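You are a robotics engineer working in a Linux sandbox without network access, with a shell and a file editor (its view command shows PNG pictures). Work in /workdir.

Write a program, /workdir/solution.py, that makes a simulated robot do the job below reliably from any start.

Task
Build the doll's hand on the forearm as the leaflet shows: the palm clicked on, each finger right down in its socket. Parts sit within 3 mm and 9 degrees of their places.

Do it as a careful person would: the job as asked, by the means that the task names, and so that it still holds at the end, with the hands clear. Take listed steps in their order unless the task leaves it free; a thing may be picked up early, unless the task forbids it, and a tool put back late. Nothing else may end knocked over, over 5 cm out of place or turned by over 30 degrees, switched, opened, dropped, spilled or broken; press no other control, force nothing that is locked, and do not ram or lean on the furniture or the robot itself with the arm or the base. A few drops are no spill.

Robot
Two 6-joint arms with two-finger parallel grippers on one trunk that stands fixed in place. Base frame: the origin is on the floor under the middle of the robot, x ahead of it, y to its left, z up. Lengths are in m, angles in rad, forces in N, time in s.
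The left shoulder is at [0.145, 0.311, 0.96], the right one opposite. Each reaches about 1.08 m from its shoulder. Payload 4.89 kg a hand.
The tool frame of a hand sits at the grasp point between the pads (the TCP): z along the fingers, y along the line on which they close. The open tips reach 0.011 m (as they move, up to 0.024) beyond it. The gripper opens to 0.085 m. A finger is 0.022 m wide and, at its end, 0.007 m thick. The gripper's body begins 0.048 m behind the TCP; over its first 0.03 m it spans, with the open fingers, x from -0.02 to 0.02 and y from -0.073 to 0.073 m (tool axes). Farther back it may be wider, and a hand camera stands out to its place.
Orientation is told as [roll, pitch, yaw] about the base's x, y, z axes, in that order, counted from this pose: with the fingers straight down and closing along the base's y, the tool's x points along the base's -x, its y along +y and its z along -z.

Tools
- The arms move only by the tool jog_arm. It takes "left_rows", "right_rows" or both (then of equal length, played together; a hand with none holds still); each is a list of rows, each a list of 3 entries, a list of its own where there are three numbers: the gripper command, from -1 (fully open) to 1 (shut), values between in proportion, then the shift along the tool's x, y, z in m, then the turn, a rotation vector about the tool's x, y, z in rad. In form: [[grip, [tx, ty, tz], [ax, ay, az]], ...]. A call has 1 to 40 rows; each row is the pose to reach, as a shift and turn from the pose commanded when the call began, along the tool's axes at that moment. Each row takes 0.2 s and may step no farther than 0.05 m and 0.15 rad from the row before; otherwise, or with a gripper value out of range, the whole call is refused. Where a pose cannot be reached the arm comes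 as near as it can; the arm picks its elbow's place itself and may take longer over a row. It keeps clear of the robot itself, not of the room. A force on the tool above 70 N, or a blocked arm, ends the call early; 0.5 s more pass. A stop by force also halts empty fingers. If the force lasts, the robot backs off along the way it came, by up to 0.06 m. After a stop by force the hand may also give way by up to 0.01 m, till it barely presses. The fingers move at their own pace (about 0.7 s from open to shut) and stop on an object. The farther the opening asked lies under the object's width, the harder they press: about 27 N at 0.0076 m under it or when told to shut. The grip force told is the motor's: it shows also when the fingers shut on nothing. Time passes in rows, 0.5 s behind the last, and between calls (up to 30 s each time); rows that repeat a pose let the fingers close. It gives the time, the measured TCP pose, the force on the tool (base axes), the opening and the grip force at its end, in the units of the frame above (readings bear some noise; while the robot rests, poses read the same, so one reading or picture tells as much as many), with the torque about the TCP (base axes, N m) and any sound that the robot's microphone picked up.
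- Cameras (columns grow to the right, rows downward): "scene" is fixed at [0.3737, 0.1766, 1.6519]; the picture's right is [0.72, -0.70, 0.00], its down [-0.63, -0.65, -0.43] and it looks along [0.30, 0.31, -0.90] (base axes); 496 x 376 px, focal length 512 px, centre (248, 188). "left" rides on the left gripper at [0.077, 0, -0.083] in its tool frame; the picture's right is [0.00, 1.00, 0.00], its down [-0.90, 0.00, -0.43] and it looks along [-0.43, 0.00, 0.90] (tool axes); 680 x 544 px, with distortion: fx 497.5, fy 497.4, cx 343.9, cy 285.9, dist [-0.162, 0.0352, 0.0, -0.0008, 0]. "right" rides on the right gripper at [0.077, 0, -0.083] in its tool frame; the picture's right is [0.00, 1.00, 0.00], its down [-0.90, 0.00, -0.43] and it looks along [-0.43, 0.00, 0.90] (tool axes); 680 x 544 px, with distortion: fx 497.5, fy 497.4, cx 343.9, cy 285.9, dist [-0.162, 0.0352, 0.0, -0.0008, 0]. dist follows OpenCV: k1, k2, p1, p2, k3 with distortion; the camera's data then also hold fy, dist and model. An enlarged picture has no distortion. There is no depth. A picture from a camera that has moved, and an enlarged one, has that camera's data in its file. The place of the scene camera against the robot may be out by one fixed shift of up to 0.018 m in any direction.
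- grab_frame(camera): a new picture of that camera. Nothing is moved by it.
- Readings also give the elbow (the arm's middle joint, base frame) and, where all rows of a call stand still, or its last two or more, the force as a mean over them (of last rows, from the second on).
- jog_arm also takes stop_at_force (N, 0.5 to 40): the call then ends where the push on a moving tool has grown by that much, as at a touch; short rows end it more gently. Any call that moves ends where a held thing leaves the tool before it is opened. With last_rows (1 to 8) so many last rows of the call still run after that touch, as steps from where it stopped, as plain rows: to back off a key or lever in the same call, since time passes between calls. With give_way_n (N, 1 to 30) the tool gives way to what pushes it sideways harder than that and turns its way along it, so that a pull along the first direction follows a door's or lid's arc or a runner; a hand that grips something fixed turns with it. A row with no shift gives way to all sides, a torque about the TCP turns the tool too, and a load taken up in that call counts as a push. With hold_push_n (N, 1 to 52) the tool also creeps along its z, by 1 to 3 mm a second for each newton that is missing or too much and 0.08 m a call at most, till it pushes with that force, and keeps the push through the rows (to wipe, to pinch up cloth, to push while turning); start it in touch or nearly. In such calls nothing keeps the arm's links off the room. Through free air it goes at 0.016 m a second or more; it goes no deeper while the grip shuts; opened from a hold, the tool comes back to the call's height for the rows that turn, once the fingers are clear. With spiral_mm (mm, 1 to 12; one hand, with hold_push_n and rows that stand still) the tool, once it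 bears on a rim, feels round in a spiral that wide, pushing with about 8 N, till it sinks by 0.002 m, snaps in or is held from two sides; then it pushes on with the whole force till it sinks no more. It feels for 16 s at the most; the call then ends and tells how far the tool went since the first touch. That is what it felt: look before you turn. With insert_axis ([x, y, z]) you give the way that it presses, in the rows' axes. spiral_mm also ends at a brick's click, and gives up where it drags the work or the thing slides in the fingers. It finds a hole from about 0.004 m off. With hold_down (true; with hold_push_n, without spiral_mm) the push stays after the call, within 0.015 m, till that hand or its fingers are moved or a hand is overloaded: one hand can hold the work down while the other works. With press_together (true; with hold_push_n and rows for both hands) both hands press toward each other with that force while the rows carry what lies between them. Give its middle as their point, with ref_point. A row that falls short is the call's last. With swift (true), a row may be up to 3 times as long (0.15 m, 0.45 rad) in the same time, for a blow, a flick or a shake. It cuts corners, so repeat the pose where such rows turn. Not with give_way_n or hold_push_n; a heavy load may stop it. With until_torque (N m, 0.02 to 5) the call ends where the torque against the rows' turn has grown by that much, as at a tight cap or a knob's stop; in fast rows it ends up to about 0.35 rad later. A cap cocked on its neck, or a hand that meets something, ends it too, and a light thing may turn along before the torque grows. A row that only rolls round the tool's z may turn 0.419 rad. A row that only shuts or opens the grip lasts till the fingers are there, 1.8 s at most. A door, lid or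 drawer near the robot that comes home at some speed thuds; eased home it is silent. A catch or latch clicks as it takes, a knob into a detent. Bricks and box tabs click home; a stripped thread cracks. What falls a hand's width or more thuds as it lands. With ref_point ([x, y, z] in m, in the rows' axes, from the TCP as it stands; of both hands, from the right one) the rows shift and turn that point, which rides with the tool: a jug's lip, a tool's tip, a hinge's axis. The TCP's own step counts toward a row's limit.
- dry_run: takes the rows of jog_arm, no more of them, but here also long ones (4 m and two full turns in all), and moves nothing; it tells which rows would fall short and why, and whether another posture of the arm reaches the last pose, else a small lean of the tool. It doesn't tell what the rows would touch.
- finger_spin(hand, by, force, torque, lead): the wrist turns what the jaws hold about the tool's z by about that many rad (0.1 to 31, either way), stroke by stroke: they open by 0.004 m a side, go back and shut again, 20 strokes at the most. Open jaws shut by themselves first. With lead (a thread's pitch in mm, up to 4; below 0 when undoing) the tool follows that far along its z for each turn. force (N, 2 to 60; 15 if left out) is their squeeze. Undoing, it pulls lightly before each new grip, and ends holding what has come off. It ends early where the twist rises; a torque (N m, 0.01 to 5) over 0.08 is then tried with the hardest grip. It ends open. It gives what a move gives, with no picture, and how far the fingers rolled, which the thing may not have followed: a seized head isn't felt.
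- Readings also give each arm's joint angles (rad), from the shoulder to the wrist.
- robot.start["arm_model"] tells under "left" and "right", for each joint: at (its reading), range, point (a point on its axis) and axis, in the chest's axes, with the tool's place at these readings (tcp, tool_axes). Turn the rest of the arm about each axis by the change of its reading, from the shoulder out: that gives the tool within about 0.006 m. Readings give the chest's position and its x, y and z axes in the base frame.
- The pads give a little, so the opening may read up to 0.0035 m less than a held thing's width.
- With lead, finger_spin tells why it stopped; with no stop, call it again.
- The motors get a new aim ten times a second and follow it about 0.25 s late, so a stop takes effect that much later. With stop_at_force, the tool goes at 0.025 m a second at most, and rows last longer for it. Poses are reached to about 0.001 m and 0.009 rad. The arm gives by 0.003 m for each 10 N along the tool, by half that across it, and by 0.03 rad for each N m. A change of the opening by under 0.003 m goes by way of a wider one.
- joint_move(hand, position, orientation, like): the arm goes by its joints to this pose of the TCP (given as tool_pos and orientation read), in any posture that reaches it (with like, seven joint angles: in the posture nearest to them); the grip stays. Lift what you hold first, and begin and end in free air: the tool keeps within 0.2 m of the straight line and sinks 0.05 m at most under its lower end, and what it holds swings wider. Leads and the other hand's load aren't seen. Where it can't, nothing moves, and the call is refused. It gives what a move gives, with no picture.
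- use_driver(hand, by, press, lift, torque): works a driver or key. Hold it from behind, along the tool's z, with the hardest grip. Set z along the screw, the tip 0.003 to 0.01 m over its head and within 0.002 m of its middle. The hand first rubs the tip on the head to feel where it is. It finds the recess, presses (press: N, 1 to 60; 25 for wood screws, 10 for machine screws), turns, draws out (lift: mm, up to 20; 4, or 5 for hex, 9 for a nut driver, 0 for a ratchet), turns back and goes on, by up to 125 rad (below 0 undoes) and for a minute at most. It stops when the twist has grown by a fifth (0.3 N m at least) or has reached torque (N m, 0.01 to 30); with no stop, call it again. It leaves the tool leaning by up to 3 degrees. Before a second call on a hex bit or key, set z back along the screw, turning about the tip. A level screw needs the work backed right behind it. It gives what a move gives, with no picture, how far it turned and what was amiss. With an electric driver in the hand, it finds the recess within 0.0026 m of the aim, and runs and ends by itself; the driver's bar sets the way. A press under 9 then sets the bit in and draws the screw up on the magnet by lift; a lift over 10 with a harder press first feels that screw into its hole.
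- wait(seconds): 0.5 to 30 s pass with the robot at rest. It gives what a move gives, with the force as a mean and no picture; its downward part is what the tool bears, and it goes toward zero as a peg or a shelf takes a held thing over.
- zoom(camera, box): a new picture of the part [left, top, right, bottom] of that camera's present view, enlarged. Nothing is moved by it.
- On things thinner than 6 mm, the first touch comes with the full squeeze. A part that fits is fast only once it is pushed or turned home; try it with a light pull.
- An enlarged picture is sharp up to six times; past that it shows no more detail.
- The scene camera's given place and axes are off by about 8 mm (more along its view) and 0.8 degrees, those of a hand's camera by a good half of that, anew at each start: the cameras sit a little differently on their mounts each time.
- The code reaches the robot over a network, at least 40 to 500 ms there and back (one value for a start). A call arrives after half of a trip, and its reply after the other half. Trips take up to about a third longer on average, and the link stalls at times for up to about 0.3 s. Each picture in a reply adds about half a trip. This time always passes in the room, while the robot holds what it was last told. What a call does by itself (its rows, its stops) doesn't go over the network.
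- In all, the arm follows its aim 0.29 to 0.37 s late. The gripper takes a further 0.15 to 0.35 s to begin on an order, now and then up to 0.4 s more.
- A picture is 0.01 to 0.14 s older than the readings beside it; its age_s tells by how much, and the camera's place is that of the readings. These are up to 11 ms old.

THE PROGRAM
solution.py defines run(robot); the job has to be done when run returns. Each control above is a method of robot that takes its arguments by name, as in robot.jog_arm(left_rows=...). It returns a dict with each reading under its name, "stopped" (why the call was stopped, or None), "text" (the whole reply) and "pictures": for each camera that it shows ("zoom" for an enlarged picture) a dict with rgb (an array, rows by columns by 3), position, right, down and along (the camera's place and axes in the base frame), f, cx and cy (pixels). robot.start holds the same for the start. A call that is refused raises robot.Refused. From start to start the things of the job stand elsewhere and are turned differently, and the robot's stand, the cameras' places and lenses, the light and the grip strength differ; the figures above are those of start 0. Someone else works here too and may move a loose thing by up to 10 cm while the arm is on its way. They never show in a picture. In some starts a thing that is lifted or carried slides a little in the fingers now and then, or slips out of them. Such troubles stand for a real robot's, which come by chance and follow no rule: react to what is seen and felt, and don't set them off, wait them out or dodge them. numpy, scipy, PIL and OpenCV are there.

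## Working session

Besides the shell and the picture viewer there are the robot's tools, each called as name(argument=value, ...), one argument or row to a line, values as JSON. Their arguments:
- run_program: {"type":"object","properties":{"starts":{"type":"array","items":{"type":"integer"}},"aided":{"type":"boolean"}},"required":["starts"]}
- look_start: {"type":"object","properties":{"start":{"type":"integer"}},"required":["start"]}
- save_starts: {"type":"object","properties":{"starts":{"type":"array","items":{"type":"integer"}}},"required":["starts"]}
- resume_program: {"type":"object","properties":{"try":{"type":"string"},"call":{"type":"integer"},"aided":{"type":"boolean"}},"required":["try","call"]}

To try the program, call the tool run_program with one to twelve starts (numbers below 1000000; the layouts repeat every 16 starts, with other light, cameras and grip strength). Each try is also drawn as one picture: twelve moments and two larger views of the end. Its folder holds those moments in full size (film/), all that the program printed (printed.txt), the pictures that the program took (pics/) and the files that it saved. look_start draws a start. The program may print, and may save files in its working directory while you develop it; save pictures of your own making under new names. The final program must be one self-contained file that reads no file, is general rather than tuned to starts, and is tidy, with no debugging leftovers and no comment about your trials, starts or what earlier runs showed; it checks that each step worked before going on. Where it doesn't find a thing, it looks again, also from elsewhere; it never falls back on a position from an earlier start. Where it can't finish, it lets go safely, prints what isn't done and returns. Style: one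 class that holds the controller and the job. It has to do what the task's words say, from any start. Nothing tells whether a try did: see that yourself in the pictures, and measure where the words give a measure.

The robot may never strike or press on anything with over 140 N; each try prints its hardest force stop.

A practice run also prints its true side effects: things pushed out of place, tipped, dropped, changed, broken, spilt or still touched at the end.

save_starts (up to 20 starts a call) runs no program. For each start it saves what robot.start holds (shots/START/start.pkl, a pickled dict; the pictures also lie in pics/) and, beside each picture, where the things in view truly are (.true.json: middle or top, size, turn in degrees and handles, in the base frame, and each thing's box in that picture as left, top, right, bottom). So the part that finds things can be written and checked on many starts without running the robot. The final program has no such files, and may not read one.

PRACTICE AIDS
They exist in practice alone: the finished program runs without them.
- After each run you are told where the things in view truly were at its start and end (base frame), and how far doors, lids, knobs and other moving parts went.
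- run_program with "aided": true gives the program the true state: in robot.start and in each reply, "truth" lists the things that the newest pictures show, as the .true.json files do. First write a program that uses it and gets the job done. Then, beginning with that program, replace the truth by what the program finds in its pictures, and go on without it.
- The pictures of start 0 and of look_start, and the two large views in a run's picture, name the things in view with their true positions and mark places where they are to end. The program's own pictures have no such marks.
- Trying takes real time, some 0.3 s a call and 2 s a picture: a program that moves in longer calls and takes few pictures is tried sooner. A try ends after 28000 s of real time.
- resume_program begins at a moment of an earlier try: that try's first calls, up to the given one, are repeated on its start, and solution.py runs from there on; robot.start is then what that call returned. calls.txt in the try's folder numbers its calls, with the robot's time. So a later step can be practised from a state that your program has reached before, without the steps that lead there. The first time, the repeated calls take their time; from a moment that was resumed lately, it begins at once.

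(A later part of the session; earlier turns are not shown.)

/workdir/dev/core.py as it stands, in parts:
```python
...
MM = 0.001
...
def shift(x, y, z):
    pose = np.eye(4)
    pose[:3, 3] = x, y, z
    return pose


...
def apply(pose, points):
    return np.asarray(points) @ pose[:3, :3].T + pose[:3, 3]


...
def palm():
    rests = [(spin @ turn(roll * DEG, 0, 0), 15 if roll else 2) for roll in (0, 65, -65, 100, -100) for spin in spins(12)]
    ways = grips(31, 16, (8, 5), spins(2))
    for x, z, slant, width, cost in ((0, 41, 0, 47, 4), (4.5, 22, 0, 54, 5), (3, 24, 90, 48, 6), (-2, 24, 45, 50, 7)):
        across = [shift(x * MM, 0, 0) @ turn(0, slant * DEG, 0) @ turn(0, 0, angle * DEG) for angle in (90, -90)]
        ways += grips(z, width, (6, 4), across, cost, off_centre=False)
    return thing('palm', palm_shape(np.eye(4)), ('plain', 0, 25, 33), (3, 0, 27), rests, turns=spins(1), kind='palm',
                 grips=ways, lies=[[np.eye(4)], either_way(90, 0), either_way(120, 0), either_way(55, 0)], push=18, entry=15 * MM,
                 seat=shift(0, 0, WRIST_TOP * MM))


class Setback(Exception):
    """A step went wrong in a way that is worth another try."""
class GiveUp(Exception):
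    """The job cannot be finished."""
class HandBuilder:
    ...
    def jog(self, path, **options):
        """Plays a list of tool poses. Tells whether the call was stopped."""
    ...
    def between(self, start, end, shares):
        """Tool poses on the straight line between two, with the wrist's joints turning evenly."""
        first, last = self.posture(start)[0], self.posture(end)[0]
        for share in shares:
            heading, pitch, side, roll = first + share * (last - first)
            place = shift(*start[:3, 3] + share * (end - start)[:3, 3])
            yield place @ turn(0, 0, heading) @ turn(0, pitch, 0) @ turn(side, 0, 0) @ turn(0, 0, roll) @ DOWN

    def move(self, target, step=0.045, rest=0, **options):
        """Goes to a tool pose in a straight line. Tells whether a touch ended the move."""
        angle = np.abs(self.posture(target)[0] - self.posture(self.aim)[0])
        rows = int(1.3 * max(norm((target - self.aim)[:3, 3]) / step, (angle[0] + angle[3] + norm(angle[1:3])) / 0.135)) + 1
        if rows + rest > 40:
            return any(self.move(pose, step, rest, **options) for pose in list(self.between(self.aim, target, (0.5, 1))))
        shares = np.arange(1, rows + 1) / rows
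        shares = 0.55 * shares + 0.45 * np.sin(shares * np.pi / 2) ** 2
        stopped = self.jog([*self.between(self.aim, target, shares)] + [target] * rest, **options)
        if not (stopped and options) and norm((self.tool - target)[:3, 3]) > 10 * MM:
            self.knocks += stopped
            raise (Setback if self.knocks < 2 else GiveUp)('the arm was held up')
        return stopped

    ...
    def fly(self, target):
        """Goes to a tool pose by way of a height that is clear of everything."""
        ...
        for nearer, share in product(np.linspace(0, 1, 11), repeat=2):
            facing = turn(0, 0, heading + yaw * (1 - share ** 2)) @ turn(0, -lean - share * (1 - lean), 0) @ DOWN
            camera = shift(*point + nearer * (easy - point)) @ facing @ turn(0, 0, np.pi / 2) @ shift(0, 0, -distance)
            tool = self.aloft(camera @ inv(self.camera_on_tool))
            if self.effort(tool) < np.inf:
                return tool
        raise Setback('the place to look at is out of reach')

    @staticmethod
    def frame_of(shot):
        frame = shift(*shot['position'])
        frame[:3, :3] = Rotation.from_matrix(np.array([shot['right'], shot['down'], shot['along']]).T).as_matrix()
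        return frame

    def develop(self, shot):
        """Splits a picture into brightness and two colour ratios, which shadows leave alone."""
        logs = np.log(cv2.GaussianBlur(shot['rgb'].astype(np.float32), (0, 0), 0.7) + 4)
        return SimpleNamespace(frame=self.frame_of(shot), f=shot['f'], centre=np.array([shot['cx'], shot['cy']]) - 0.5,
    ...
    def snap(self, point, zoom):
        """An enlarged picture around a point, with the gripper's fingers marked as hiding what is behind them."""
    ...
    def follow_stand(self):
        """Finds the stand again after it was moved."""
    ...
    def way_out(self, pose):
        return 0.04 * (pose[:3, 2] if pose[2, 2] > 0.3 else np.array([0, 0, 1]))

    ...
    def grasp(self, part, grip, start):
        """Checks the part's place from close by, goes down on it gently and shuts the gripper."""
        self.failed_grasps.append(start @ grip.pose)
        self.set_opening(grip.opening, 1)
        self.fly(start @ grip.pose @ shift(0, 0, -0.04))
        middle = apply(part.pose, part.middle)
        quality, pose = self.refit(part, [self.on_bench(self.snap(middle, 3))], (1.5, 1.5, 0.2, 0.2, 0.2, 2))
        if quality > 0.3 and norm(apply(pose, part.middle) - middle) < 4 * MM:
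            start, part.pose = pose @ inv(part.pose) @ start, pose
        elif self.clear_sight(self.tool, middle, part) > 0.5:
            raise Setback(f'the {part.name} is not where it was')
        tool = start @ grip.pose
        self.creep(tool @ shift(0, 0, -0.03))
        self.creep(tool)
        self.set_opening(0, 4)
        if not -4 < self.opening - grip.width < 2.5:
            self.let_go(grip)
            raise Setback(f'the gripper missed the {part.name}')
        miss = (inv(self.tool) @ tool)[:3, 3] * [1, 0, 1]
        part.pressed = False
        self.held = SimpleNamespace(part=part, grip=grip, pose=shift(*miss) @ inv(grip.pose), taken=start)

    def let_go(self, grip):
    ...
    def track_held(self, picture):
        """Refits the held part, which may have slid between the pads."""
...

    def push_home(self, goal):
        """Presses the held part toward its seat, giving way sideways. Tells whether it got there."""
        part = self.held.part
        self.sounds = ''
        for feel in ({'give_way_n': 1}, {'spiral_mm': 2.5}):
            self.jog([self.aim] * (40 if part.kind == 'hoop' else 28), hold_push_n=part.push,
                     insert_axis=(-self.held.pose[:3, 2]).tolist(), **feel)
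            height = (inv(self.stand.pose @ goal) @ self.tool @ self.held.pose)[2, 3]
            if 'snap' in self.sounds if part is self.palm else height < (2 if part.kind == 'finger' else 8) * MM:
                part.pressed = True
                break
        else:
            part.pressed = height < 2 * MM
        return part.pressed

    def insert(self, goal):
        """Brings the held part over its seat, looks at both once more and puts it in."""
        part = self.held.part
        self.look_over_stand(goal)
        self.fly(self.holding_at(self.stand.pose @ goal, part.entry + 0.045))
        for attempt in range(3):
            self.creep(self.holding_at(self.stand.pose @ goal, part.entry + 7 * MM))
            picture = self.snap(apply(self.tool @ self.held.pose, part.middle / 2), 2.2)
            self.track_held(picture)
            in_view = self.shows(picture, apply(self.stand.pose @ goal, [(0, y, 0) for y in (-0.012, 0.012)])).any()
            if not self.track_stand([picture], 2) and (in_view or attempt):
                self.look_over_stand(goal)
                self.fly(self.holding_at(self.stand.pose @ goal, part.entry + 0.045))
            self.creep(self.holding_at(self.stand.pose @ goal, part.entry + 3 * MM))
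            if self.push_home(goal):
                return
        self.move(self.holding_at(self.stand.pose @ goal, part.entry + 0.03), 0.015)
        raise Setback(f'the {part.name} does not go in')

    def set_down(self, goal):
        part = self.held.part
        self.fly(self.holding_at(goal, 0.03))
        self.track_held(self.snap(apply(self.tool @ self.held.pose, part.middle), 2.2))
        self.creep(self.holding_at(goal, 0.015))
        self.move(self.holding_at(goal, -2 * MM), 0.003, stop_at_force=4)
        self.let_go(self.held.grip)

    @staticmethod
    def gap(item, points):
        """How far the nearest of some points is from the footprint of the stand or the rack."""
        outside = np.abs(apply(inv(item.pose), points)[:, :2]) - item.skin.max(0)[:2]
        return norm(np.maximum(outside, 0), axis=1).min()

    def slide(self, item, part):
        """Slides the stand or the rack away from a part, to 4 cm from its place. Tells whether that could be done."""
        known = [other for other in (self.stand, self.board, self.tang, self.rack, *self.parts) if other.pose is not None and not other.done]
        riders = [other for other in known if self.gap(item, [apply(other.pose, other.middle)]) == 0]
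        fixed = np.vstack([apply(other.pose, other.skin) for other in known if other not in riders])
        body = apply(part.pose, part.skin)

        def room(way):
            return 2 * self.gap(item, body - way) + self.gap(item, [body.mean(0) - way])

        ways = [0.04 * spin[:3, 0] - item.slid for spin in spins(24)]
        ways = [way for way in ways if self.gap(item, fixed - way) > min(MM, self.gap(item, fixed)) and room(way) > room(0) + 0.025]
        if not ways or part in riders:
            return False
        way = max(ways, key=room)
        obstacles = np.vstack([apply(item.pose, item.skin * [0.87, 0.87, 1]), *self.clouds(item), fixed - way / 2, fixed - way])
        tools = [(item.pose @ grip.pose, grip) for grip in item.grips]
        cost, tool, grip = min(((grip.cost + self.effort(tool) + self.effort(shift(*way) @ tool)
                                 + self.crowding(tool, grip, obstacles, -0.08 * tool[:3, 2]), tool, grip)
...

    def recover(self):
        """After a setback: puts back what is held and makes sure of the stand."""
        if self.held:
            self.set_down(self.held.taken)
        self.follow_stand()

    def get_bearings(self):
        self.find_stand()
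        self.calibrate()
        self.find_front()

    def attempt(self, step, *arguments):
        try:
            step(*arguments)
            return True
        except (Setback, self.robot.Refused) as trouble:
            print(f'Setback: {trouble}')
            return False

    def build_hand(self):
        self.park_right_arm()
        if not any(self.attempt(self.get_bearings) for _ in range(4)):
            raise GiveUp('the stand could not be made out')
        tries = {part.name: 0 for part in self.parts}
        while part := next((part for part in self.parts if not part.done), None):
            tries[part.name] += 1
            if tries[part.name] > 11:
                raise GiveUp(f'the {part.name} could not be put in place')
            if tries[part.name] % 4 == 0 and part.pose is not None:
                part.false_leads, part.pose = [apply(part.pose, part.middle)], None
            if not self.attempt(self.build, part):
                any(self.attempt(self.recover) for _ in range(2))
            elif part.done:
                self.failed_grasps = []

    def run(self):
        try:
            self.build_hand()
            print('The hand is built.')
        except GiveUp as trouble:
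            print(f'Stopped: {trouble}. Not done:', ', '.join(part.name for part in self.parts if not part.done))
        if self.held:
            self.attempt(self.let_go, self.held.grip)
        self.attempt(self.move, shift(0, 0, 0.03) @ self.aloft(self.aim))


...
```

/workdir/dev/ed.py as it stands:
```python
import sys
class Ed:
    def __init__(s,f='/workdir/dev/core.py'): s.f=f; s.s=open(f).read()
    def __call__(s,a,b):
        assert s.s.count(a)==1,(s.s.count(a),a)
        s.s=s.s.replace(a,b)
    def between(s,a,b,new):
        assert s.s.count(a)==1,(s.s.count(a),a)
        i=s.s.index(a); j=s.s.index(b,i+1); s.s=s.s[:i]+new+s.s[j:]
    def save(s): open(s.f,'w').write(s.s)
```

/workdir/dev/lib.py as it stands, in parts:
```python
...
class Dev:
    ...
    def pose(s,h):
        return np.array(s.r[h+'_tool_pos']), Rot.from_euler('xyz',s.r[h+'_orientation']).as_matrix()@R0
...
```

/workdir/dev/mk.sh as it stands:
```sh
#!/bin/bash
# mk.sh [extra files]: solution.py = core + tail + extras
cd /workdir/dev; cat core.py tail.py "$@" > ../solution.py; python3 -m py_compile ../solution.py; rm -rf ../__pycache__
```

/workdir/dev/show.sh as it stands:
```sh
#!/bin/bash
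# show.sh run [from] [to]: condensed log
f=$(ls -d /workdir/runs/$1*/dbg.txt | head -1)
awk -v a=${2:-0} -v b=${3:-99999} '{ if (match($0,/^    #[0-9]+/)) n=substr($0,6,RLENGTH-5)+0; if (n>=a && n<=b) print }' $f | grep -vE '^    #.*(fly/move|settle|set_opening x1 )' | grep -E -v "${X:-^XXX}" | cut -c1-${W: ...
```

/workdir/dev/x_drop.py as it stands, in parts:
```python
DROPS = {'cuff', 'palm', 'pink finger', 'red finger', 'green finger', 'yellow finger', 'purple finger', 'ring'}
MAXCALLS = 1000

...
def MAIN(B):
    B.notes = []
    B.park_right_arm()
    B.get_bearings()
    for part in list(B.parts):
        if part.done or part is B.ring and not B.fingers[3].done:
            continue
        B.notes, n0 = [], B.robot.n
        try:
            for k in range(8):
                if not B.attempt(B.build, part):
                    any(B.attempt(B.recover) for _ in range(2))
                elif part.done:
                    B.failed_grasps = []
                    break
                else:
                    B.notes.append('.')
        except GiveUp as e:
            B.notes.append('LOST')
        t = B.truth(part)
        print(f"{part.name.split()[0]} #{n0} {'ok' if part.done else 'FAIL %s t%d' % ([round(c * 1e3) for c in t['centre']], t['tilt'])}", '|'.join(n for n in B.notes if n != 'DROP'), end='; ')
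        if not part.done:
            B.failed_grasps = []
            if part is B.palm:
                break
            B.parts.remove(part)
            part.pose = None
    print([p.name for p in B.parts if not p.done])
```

```bash
cd /workdir; W=260 dev/show.sh 025_start34 590 640 | grep -v "^        " | tail -50; grep -h "  push_home" runs/01[789]*/dbg.txt runs/02*/dbg.txt | grep -v snap | sed 's/.*at \[//; s/\].*//' | awk '{print $3}' | sort -n | uniq -c | tr '\n' ';'
```

```text
    #603 t=1621 insert/creep/move x7 at [664.  299.3 919.7] rpy [ -14.   53. -151.] err [ 0.7 -0.3 -0.6] [-1. -0. -4.] F [0.4, -0.4, 0.2] op 0.0081 {'stop_at_force': 6}  
    #604 t=1621 PIC[190] insert
  track_held [0.0s] q [0.64, 0.64, 0.41] in hand [-19.6  -0.2  49.6] moved [ 0.2 -0.2 -0.3] [ 0. -0. -0.] vs truth [-0.3 -0.3  3.4] tilt 12 yaw -141 (true 12 55 age 0)
  track_stand [0.1s] True q 0.83 [ 0.2 -0.6  0.8] tilt 0 yaw -95 (true 0 -96 age 0)
    #605 t=1624 insert/creep/move x3 at [665.4 300.2 915.4] rpy [ -14.   53. -151.] err [ 0.6 -0.2 -0. ] [-1. -1. -3.] F [-0.3, 0.5, -0.6] op 0.0081 {'stop_at_force': 6}  
    #606 t=1630 insert/push_home x28 at [664.3 302.4 901.4] rpy [ -14.   55. -151.] err [-10.6  -0.5   8.9] [-3. 36. -8.] F [-0.7, -3.0, 8.8] op 0.0081 {'hold_push_n': 9, 'give_way_n': 1}  
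       TEXT t: 1630.5 |  [0.258, 0.583, 0.0, 2.021, 3.232, 2.375, -2.529]
    #607 t=1648 insert/push_home x28 at [662.  304.1 901.2] rpy [ -13.   55. -149.] err [-0.8 -2.7 -0.2] [ 15.  -7. -22.] F [1.4, -7.6, 5.8] op 0.0083 {'hold_push_n': 9, 'spiral_mm': 2.5}  
       TEXT t: 1647.7 |  [0.258, 0.578, 0.0, 2.021, 3.208, 2.382, -2.492]
  push_home [0.0s] False at [ 0.5 -3.2  2.5] 
    #608 t=1650 insert/creep/move x5 at [666.1 301.8 915.6] rpy [ -15.   53. -152.] err [-1.2 -1.   4. ] [-0.  2.  8.] F [0.2, 1.0, 0.1] op 0.0083 {'stop_at_force': 6}  
    #609 t=1650 PIC[191] insert
  track_held [0.0s] q [0.56, 0.55, 0.42] in hand [-19.6  -0.2  50.2] moved [ 0.2 -0.1  0.2] [ 0. -0.  0.] vs truth [0.2 1.6 2.1] tilt 12 yaw -141 (true 8 57 age 0)
  track_stand [0.1s] True q 0.82 [ 0.1 -0.3  0.8] tilt 0 yaw -96 (true 0 -96 age 0)
    #610 t=1652 insert/creep/move x3 at [664.3 300.8 914.5] rpy [ -15.   53. -152.] err [-0.4 -0.7  0.8] [3. 2. 6.] F [0.5, 0.1, -0.6] op 0.0083 {'stop_at_force': 6}  
    #611 t=1659 insert/push_home x28 at [663.3 303.9 900.2] rpy [ -16.   56. -153.] err [-11.3  -1.4  10.2] [ 4. 52.  5.] F [-0.2, -2.6, 7.1] op 0.0083 {'hold_push_n': 9, 'give_way_n': 1}  
       TEXT t: 1659.2 |  [0.26, 0.595, 0.0, 2.025, 3.267, 2.389, -2.559]
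  push_home [0.0s] True at [-1.8 -1.9  1.7] 
    #612 t=1662 let_go/set_opening x3 at [663.2 303.7 900.2] rpy [ -16.   56. -153.] err [-0.1  0.1 -0.2] [0. 1. 1.] F [-0.1, -0.3, -0.3] op 0.0177   
    #613 t=1664 let_go x6 at [630.5 269.4 928.8] rpy [ -16.   55. -154.] err [-1.8  0.9  2.5] [ 2. -5.  7.] F [-0.4, 0.3, -0.8] op 0.0177   
    #616 t=1675 PIC[192] check
  track_stand [0.1s] True q 0.71 [-0.4  0.2  0.8] tilt 0 yaw -97 (true 0 -96 age 0)
  check [0.2s] 
===== ring
    #618 t=1679 PIC[193] locate/inspect/look_twice
    #620 t=1682 PIC[194] locate/inspect/look_twice
  take_stock [0.0s] 
  inspect [0.7s] ring [-0.  -0.2  0.3] tilt 0 yaw -178 (true 0 32 age 0)
  plan [0.5s] direct True awk False leeway 0.002 cost 3.0 opening 23.6 in part [ 0.   0.  25.4] z [0.0, 0.0, -1.0] take [-3.7  0.  -0.   5.4] put [ 4.4 -0.1  0.5 79. ]
    #623 t=1696 grasp/fly/creep/move x23 at [559.5 255.8 803.3] rpy [ 0. -0.  2.] err [0.4 1.1 0.4] [-1. -2. -0.] F [0.3, -0.2, -0.2] op 0.0235 {'stop_at_force': 6}  
    #624 t=1696 PIC[195] grasp
    #625 t=1699 grasp/creep/move x4 at [559.2 255.9 793.5] rpy [ 0. -0.  2.] err [0.3 0.9 0.2] [-1. -1.  2.] F [-0.4, 1.0, 0.5] op 0.0235 {'stop_at_force': 6}  
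    #626 t=1701 grasp/creep/move x6 at [559.2 256.  762.8] rpy [0. 0. 2.] err [0.3 1.  0.9] [-1.  1.  2.] F [0.7, 0.2, -1.0] op 0.0235 {'stop_at_force': 6}  
    #627 t=1704 grasp/set_opening x4 at [559.2 255.9 762.8] rpy [0. 0. 2.] err [0.2 0.6 0.7] [-1.  0.  2.] F [0.1, 0.2, -0.3] op 0.0139   
  grasp [0.1s] op 13.9 [-0.5 -0.1  0.3] tilt 0 yaw 2 (true 0 33 age 0)
    #628 t=1706 lift/move x7 at [559.2 256.  782.4] rpy [0. 0. 2.] err [0.1 0.6 0.9] [-1.  0.  1.] F [0.1, 0.2, 0.3] op 0.0139   
    #629 t=1708 move x6 at [558.6 255.7 962.1] rpy [0. 0. 2.] err [ 0.8  0.3 -0.7] [-1.  0.  1.] F [1.4, 0.1, -0.1] op 0.0139   
    #630 t=1711 move x6 at [655.7 331.6 960.2] rpy [-0.  1. 35.] err [-0.2 -0.5  1.2] [ 0. -1.  0.] F [0.2, 0.0, -0.4] op 0.0139   
    #631 t=1713 build x4 at [655.5 331.6 960.1] rpy [-0.  1. 35.] err [-0.  -0.4  1.3] [ 0. -1.  0.] F [0.0, 0.2, 0.2] op 0.024   thud
  SETBACK DROP the ring
    #633 t=1716 PIC[196] recover/follow_stand
  track_stand [0.3s] True q 0.19 [-0.6  0.2  0.8] tilt 0 yaw -96 (true 0 -96 age 0)
  follow_stand [0.4s] [-0.6  0.2  0.8] tilt 0 yaw -96 (true 0 -96 age 0)
===== ring
    #635 t=1720 PIC[197] check
  track_stand [0.1s] True q 0.71 [-0.8  0.3  0.8] tilt 0 yaw -97 (true 0 -96 age 0)
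  check [0.3s] 
    #637 t=1724 PIC[198] locate
  take_stock [0.7s] 
    #639 t=1728 PIC[199] locate/inspect/look_twice
      1 -3.9;      1 -2.5;      1 -2.4;      1 -2.2;      1 -1.9;      1 -1.8;      1 -1.7;      3 -1.6;      2 -1.5;      2 -1.4;      3 -1.3;      4 -1.2;      6 -1.1;      2 -1.;      5 -0.9;      5 -0.8;     10 -0.7;      2 -0.6;     10 -0.5;     11 -0.4;      9 -0.3;      5 -0.2;     11 -0.1;      5 -0.;      6 0.;      4 0.1;      7 0.2;      1 0.3;      4 0.4;      3 0.5;      5 0.6;      5 0.7;      1 0.8;      1 0.9;      1 1.;      1 1.1;      2 1.3;      1 1.7;      1 1.9;      1 2.3;      1 2.5;      1 4.7;      1 6.1;
```

```bash
cd /workdir/dev; cp core.py core_025.py; cat > /tmp/e.py <<'EOF'
import sys; sys.path.insert(0,'/workdir/dev')
from ed import Ed
e=Ed()
e("(-2, 24, 45, 50, 7)","(-2, 24, 45, 52, 7)")
e("if not -4 < self.opening - grip.width < 2.5:","if not -4 < self.opening - grip.width < max(2.5, 0.07 * grip.width):")
e.between("    def push_home(self, goal):","    def insert(self, goal):",'''    def push_home(self, goal):
        """Presses the held part toward its seat, and feels for the way in if it meets a rim. Tells whether it went in."""
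        part, feel, self.sounds = self.held.part, {'give_way_n': 1}, ''
        for _ in range(2):
            self.jog([self.aim] * (40 if part.kind == 'hoop' else 28), hold_push_n=part.push,
                     insert_axis=(-self.held.pose[:3, 2]).tolist(), **feel)
            height = (inv(self.stand.pose @ goal) @ self.tool @ self.held.pose)[2, 3]
            inside = height < part.entry - 4 * MM
            part.pressed = height < (8 if part.kind == 'hoop' else 2) * MM
            if 'snap' in self.sounds if part is self.palm else part.pressed:
                part.pressed = True
                return True
            feel = {} if inside and part.kind != 'hoop' else {'spiral_mm': 2.5}
        return inside

''')
e.between("    def set_down(self, goal):","    @staticmethod\n    def gap(",'''    def set_down(self, goal):
        """Lowers the held part onto a resting place and lets go."""
        def over(share):
            return shift(*share * self.way_out(goal)) @ goal @ inv(self.held.pose)

        self.fly(over(0.75))
        self.track_held(self.snap(apply(self.tool @ self.held.pose, self.held.part.middle), 2.2))
        self.lower(over(-0.05))
        self.let_go(self.held.grip)

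    def lower(self, target):
        self.move(target, 0.003, stop_at_force=4)

    def put_back(self):
        """Sets the held part down where it was taken, or else on whatever is below the hand."""
        grip = self.held.grip
        if not self.attempt(self.set_down, self.held.taken) and self.held:
            self.attempt(self.lower, shift(0, 0, self.bench - self.aim[2, 3]) @ self.aim)
            self.let_go(grip)

''')
e("""            self.knocks += stopped
            raise (Setback if self.knocks < 2 else GiveUp)('the arm was held up')""","""            self.knocks += stopped
            raise Setback('the arm was held up')""")
e.between("    def recover(self):","    def get_bearings",'''    def recover(self):
        """After a setback: puts back what is held and makes sure of the stand, with or without the palm on it."""
        if self.held:
            self.put_back()
        if not self.attempt(self.follow_stand):
            for part in self.parts[1:]:
                part.done = False
            self.follow_stand()

''')
e("""            if tries[part.name] > 11:
""","""            if self.knocks > 1:
                raise GiveUp('the arm keeps running into something')
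            if tries[part.name] > 11:
""")
e("""                any(self.attempt(self.recover) for _ in range(2))
""","""                self.attempt(self.recover)
""")
e("""            self.attempt(self.let_go, self.held.grip)
""","""            self.attempt(self.put_back)
""")
e('''"""Slides the stand or the rack away from a part, to 4 cm from its place.''','''"""Slides the stand or the rack away from a part, but not far from its own place.''')
e("ways = [0.04 * spin[:3, 0] - item.slid","ways = [0.037 * spin[:3, 0] - item.slid")
e.save()
e=Ed('/workdir/dev/x_drop.py')
e("any(B.attempt(B.recover) for _ in range(2))","B.attempt(B.recover)")
e("MAXCALLS = 1000","MAXCALLS = 800")
e.save()
EOF
python3 /tmp/e.py; ./mk.sh x_drop.py; sed -n '/def move/,/def aloft/p' core.py
```

```text
    def move(self, target, step=0.045, rest=0, **options):
        """Goes to a tool pose in a straight line. Tells whether a touch ended the move."""
        angle = np.abs(self.posture(target)[0] - self.posture(self.aim)[0])
        rows = int(1.3 * max(norm((target - self.aim)[:3, 3]) / step, (angle[0] + angle[3] + norm(angle[1:3])) / 0.135)) + 1
        if rows + rest > 40:
            return any(self.move(pose, step, rest, **options) for pose in list(self.between(self.aim, target, (0.5, 1))))
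        shares = np.arange(1, rows + 1) / rows
        shares = 0.55 * shares + 0.45 * np.sin(shares * np.pi / 2) ** 2
        stopped = self.jog([*self.between(self.aim, target, shares)] + [target] * rest, **options)
        if not (stopped and options) and norm((self.tool - target)[:3, 3]) > 10 * MM:
            self.knocks += stopped
            raise Setback('the arm was held up')
        return stopped

    def aloft(self, tool):
```

```bash
cd /workdir/dev; cat > /tmp/e.py <<'EOF'
import sys; sys.path.insert(0,'/workdir/dev')
from ed import Ed
e=Ed()
e('''        way = self.way_out(self.held.taken)
        self.move(shift(*0.5 * way) @ self.aim, 0.004)
''','''        """Draws the held part clear of what it rests on; farther if that is the half-built hand."""
        share = 1.1 if self.held.taken[2, 3] > self.bench + 0.06 else 0.5
        self.move(shift(*share * self.way_out(self.held.taken)) @ self.aim, 0.004)
''')
e.save()
EOF
python3 /tmp/e.py; ./mk.sh x_drop.py
```

```text
(no output)
```

run_program(
  starts=[33,34,41,36,38,40],
  aided=true,
)

```text
start 33: the program ran to its end; ended at 546 s after 238 calls; force stops 0; side effects: none; picture: runs/026_start33/film.png
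truly, at the start (base frame, m): forearm stand middle [0.621, 0.336, 0.783], turned -123.0 degrees; lace cuff middle [0.61, 0.238, 0.743], turned -104.0 degrees; purple-tipped finger middle [0.605, 0.487, 0.761], turned -99.0 degrees; pink-tipped finger middle [0.598, 0.44, 0.758], turned -99.0 degrees; red-tipped thumb middle [0.646, 0.456, 0.757], turned -99.0 degrees; yellow-tipped finger middle [0.694, 0.473, 0.764], turned -99.0 degrees; green-tipped finger middle [0.686, 0.426, 0.762], turned -99.0 degrees; gold ring middle [0.538, 0.167, 0.734], turned -43.0 degrees; doll palm middle [0.664, 0.17, 0.754], turned 159.0 degrees; small parts board middle [0.614, 0.237, 0.74], turned -104.0 degrees; finger rack middle [0.646, 0.456, 0.74], turned -99.0 degrees; closed laptop middle [0.726, 0.711, 0.738], turned -9.0 degrees
truly, at the end (base frame, m): forearm stand middle [0.656, 0.355, 0.783], turned -122.0 degrees; lace cuff middle [0.656, 0.355, 0.809], turned -72.0 degrees; purple-tipped finger middle [0.605, 0.487, 0.761], turned -99.0 degrees; pink-tipped finger middle [0.598, 0.44, 0.758], turned -99.0 degrees; red-tipped thumb middle [0.646, 0.456, 0.757], turned -99.0 degrees; yellow-tipped finger middle [0.694, 0.473, 0.764], turned -99.0 degrees; green-tipped finger middle [0.686, 0.426, 0.762], turned -99.0 degrees; gold ring middle [0.538, 0.167, 0.734], turned -43.0 degrees; doll palm middle [0.572, 0.247, 0.746], turned -58.0 degrees; small parts board middle [0.614, 0.238, 0.74], turned -104.0 degrees; finger rack middle [0.646, 0.456, 0.74], turned -99.0 degrees; hand leaflet middle [0.95, 0.364, 0.863], turned -105.0 degrees
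cuff #18 ok .; palm #82 FAIL [572, 247, 746] t93 .|.|.|.|.|.|.; ['palm', 'pink finger', 'red finger', 'green finger', 'yellow finger', 'purple finger', 'ring']
calls 238 pictures 58 t 546 cpu 49

start 34: the program ran to its end; ended at 1337 s after 513 calls; force stops 0; side effects: none; picture: runs/026_start34/film.png
truly, at the start (base frame, m): forearm stand middle [0.662, 0.373, 0.783], turned -99.0 degrees; lace cuff middle [0.637, 0.256, 0.743], turned -104.0 degrees; purple-tipped finger middle [0.646, 0.525, 0.761], turned -103.0 degrees; pink-tipped finger middle [0.636, 0.478, 0.758], turned -103.0 degrees; red-tipped thumb middle [0.685, 0.491, 0.757], turned -103.0 degrees; yellow-tipped finger middle [0.734, 0.505, 0.764], turned -103.0 degrees; green-tipped finger middle [0.723, 0.458, 0.762], turned -103.0 degrees; gold ring middle [0.56, 0.255, 0.742], turned 32.0 degrees; doll palm middle [0.7, 0.207, 0.762], turned -165.0 degrees; finger rack middle [0.685, 0.491, 0.74], turned -103.0 degrees; small parts board middle [0.641, 0.255, 0.74], turned -104.0 degrees
truly, at the end (base frame, m): forearm stand middle [0.631, 0.357, 0.783], turned -98.0 degrees; lace cuff middle [0.631, 0.357, 0.809], turned -158.0 degrees; purple-tipped finger middle [0.628, 0.334, 0.878], turned -83.0 degrees; pink-tipped finger middle [0.635, 0.379, 0.871], turned -176.0 degrees; red-tipped thumb middle [0.626, 0.323, 0.852], turned -179.0 degrees; yellow-tipped finger middle [0.63, 0.351, 0.885], turned 127.0 degrees; green-tipped finger middle [0.632, 0.365, 0.88], turned -19.0 degrees; gold ring middle [0.612, 0.33, 0.76], turned 71.0 degrees; doll palm middle [0.63, 0.353, 0.846], turned -99.0 degrees; small parts board middle [0.641, 0.255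, 0.74], turned -104.0 degrees; finger rack middle [0.695, 0.528, 0.74], turned -103.0 degrees
cuff #18 ok ; palm #74 ok .; pink #139 ok .; red #201 ok ; green #249 ok .; yellow #315 ok .; purple #384 ok gripper missed; ring #450 FAIL [612, 330, 760] t0 no room to take|no room to take|no room to take|no room to take|no room to take|no room to take|no room to take; []
calls 513 pictures 142 t 1336 cpu 115

start 41: the program ran to its end; ended at 529 s after 222 calls; force stops 0; side effects: none; picture: runs/026_start41/film.png
truly, at the start (base frame, m): forearm stand middle [0.656, 0.389, 0.783], turned -98.0 degrees; lace cuff middle [0.606, 0.262, 0.743], turned 103.0 degrees; purple-tipped finger middle [0.662, 0.523, 0.761], turned -93.0 degrees; pink-tipped finger middle [0.659, 0.475, 0.758], turned -93.0 degrees; red-tipped thumb middle [0.705, 0.496, 0.757], turned -93.0 degrees; yellow-tipped finger middle [0.752, 0.518, 0.764], turned -93.0 degrees; green-tipped finger middle [0.749, 0.47, 0.762], turned -93.0 degrees; gold ring middle [0.798, 0.171, 0.734], turned -70.0 degrees; doll palm middle [0.678, 0.205, 0.762], turned -110.0 degrees; finger rack middle [0.705, 0.496, 0.74], turned -93.0 degrees; small parts board middle [0.643, 0.252, 0.74], turned -99.0 degrees; closed laptop middle [0.762, 0.746, 0.738], turned -9.0 degrees
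truly, at the end (base frame, m): forearm stand middle [0.621, 0.397, 0.783], turned -98.0 degrees; lace cuff middle [0.622, 0.397, 0.809], turned 56.0 degrees; purple-tipped finger middle [0.662, 0.523, 0.761], turned -93.0 degrees; pink-tipped finger middle [0.659, 0.475, 0.758], turned -93.0 degrees; red-tipped thumb middle [0.705, 0.496, 0.757], turned -93.0 degrees; yellow-tipped finger middle [0.752, 0.518, 0.764], turned -93.0 degrees; green-tipped finger middle [0.749, 0.47, 0.762], turned -93.0 degrees; gold ring middle [0.798, 0.171, 0.734], turned -70.0 degrees; doll palm middle [0.599, 0.257, 0.746], turned -90.0 degrees; small parts board middle [0.643, 0.252, 0.74], turned -99.0 degrees; finger rack middle [0.705, 0.496, 0.74], turned -93.0 degrees; hand leaflet middle [0.997, 0.377, 0.863], turned -108.0 degrees
cuff #18 ok ; palm #66 FAIL [599, 257, 746] t93 .|.|.|.|.|.|.; ['palm', 'pink finger', 'red finger', 'green finger', 'yellow finger', 'purple finger', 'ring']
calls 222 pictures 55 t 529 cpu 45

start 36: the program ran to its end; ended at 521 s after 217 calls; force stops 0; side effects: none; picture: runs/026_start36/film.png
truly, at the start (base frame, m): forearm stand middle [0.663, 0.391, 0.783], turned -121.0 degrees; lace cuff middle [0.653, 0.266, 0.743], turned -101.0 degrees; purple-tipped finger middle [0.632, 0.517, 0.761], turned -87.0 degrees; pink-tipped finger middle [0.635, 0.469, 0.758], turned -87.0 degrees; red-tipped thumb middle [0.679, 0.496, 0.757], turned -87.0 degrees; yellow-tipped finger middle [0.722, 0.523, 0.764], turned -87.0 degrees; green-tipped finger middle [0.725, 0.475, 0.762], turned -87.0 degrees; gold ring middle [0.789, 0.203, 0.734], turned -48.0 degrees; doll palm middle [0.711, 0.251, 0.762],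 turned -101.0 degrees; finger rack middle [0.679, 0.496, 0.74], turned -87.0 degrees; small parts board middle [0.657, 0.265, 0.74], turned -101.0 degrees
truly, at the end (base frame, m): forearm stand middle [0.631, 0.373, 0.783], turned -120.0 degrees; lace cuff middle [0.632, 0.373, 0.809], turned 28.0 degrees; purple-tipped finger middle [0.624, 0.553, 0.761], turned -87.0 degrees; pink-tipped finger middle [0.627, 0.505, 0.758], turned -87.0 degrees; red-tipped thumb middle [0.67, 0.532, 0.757], turned -87.0 degrees; yellow-tipped finger middle [0.714, 0.558, 0.764], turned -77.0 degrees; green-tipped finger middle [0.717, 0.51, 0.762], turned -88.0 degrees; gold ring middle [0.789, 0.203, 0.734], turned -48.0 degrees; doll palm middle [0.719, 0.435, 0.754], turned -152.0 degrees; small parts board middle [0.657, 0.266, 0.74], turned -100.0 degrees; finger rack middle [0.67, 0.532, 0.74], turned -87.0 degrees; hand leaflet middle [0.993, 0.39, 0.863], turned -107.0 degrees
cuff #18 ok ; palm #66 FAIL [719, 435, 754] t60 .|.|no room to take|no room to take|no room to take|no room to take|no room to take; ['palm', 'pink finger', 'red finger', 'green finger', 'yellow finger', 'purple finger', 'ring']
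calls 217 pictures 83 t 521 cpu 145

start 38: the program ran to its end; ended at 1173 s after 472 calls; force stops 0; side effects: none; picture: runs/026_start38/film.png
truly, at the start (base frame, m): forearm stand middle [0.656, 0.37, 0.783], turned -78.0 degrees; lace cuff middle [0.604, 0.211, 0.741], turned 114.0 degrees; purple-tipped finger middle [0.647, 0.523, 0.761], turned -107.0 degrees; pink-tipped finger middle [0.633, 0.477, 0.758], turned -107.0 degrees; red-tipped thumb middle [0.683, 0.486, 0.757], turned -107.0 degrees; yellow-tipped finger middle [0.733, 0.496, 0.764], turned -107.0 degrees; green-tipped finger middle [0.719, 0.45, 0.762], turned -107.0 degrees; gold ring middle [0.659, 0.193, 0.734], turned 120.0 degrees; doll palm middle [0.698, 0.24, 0.762], turned -99.0 degrees; small parts board middle [0.643, 0.252, 0.74], turned -99.0 degrees
truly, at the end (base frame, m): forearm stand middle [0.621, 0.36, 0.783], turned -79.0 degrees; lace cuff middle [0.621, 0.361, 0.809], turned 157.0 degrees; purple-tipped finger middle [0.625, 0.34, 0.878], turned -139.0 degrees; pink-tipped finger middle [0.616, 0.383, 0.872], turned 41.0 degrees; red-tipped thumb middle [0.628, 0.327, 0.852], turned 123.0 degrees; yellow-tipped finger middle [0.622, 0.354, 0.885], turned 27.0 degrees; green-tipped finger middle [0.619, 0.368, 0.88], turned 20.0 degrees; gold ring middle [0.622, 0.354, 0.873], turned -84.0 degrees; doll palm middle [0.622, 0.356, 0.846], turned -78.0 degrees; small parts board middle [0.643, 0.252, 0.74], turned -99.0 degrees; finger rack middle [0.692, 0.522, 0.74], turned -108.0 degrees; hand leaflet middle [0.945, 0.372, 0.863], turned -115.0 degrees
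cuff #18 ok ; palm #66 ok ; pink #111 ok ; red #159 ok .; green #223 ok ; yellow #275 ok .; purple #340 ok .|.; ring #426 ok ; []
calls 472 pictures 121 t 1172 cpu 84

start 40: the program ran to its end; ended at 439 s after 204 calls; force stops 0; side effects: none; picture: runs/026_start40/film.png
truly, at the start (base frame, m): forearm stand middle [0.604, 0.39, 0.783], turned -124.0 degrees; lace cuff middle [0.567, 0.238, 0.739], turned 14.0 degrees; purple-tipped finger middle [0.605, 0.557, 0.761], turned -99.0 degrees; pink-tipped finger middle [0.598, 0.51, 0.758], turned -99.0 degrees; red-tipped thumb middle [0.646, 0.527, 0.757], turned -99.0 degrees; yellow-tipped finger middle [0.694, 0.543, 0.764], turned -99.0 degrees; green-tipped finger middle [0.687, 0.496, 0.762], turned -99.0 degrees; gold ring middle [0.593, 0.291, 0.742], turned -28.0 degrees; doll palm middle [0.659, 0.274, 0.762], turned -101.0 degrees; finger rack middle [0.646, 0.527, 0.74], turned -99.0 degrees; small parts board middle [0.605, 0.289, 0.74], turned -101.0 degrees; closed laptop middle [0.726, 0.782, 0.738], turned -9.0 degrees; photo printer middle [0.756, 0.876, 0.783], turned -9.0 degrees
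truly, at the end (base frame, m): forearm stand middle [0.574, 0.405, 0.783], turned -127.0 degrees; lace cuff middle [0.574, 0.406, 0.809], turned 89.0 degrees; purple-tipped finger middle [0.605, 0.557, 0.761], turned -99.0 degrees; pink-tipped finger middle [0.598, 0.51, 0.758], turned -99.0 degrees; red-tipped thumb middle [0.646, 0.527, 0.757], turned -99.0 degrees; yellow-tipped finger middle [0.694, 0.543, 0.764], turned -99.0 degrees; green-tipped finger middle [0.687, 0.496, 0.762], turned -99.0 degrees; gold ring middle [0.594, 0.29, 0.742], turned -28.0 degrees; doll palm middle [0.678, 0.335, 0.743], turned -115.0 degrees; small parts board middle [0.605, 0.287, 0.74], turned -101.0 degrees; finger rack middle [0.646, 0.527, 0.74], turned -99.0 degrees; hand leaflet middle [0.93, 0.418, 0.863], turned -108.0 degrees
cuff #18 ok gripper missed|gripper missed|gripper missed|not where it was; palm #131 FAIL [678, 335, 743] t90 .|no room to take|no room to take|no room to take|no room to take|no room to take|no room to take; ['palm', 'pink finger', 'red finger', 'green finger', 'yellow finger', 'purple finger', 'ring']
calls 204 pictures 68 t 439 cpu 52
```

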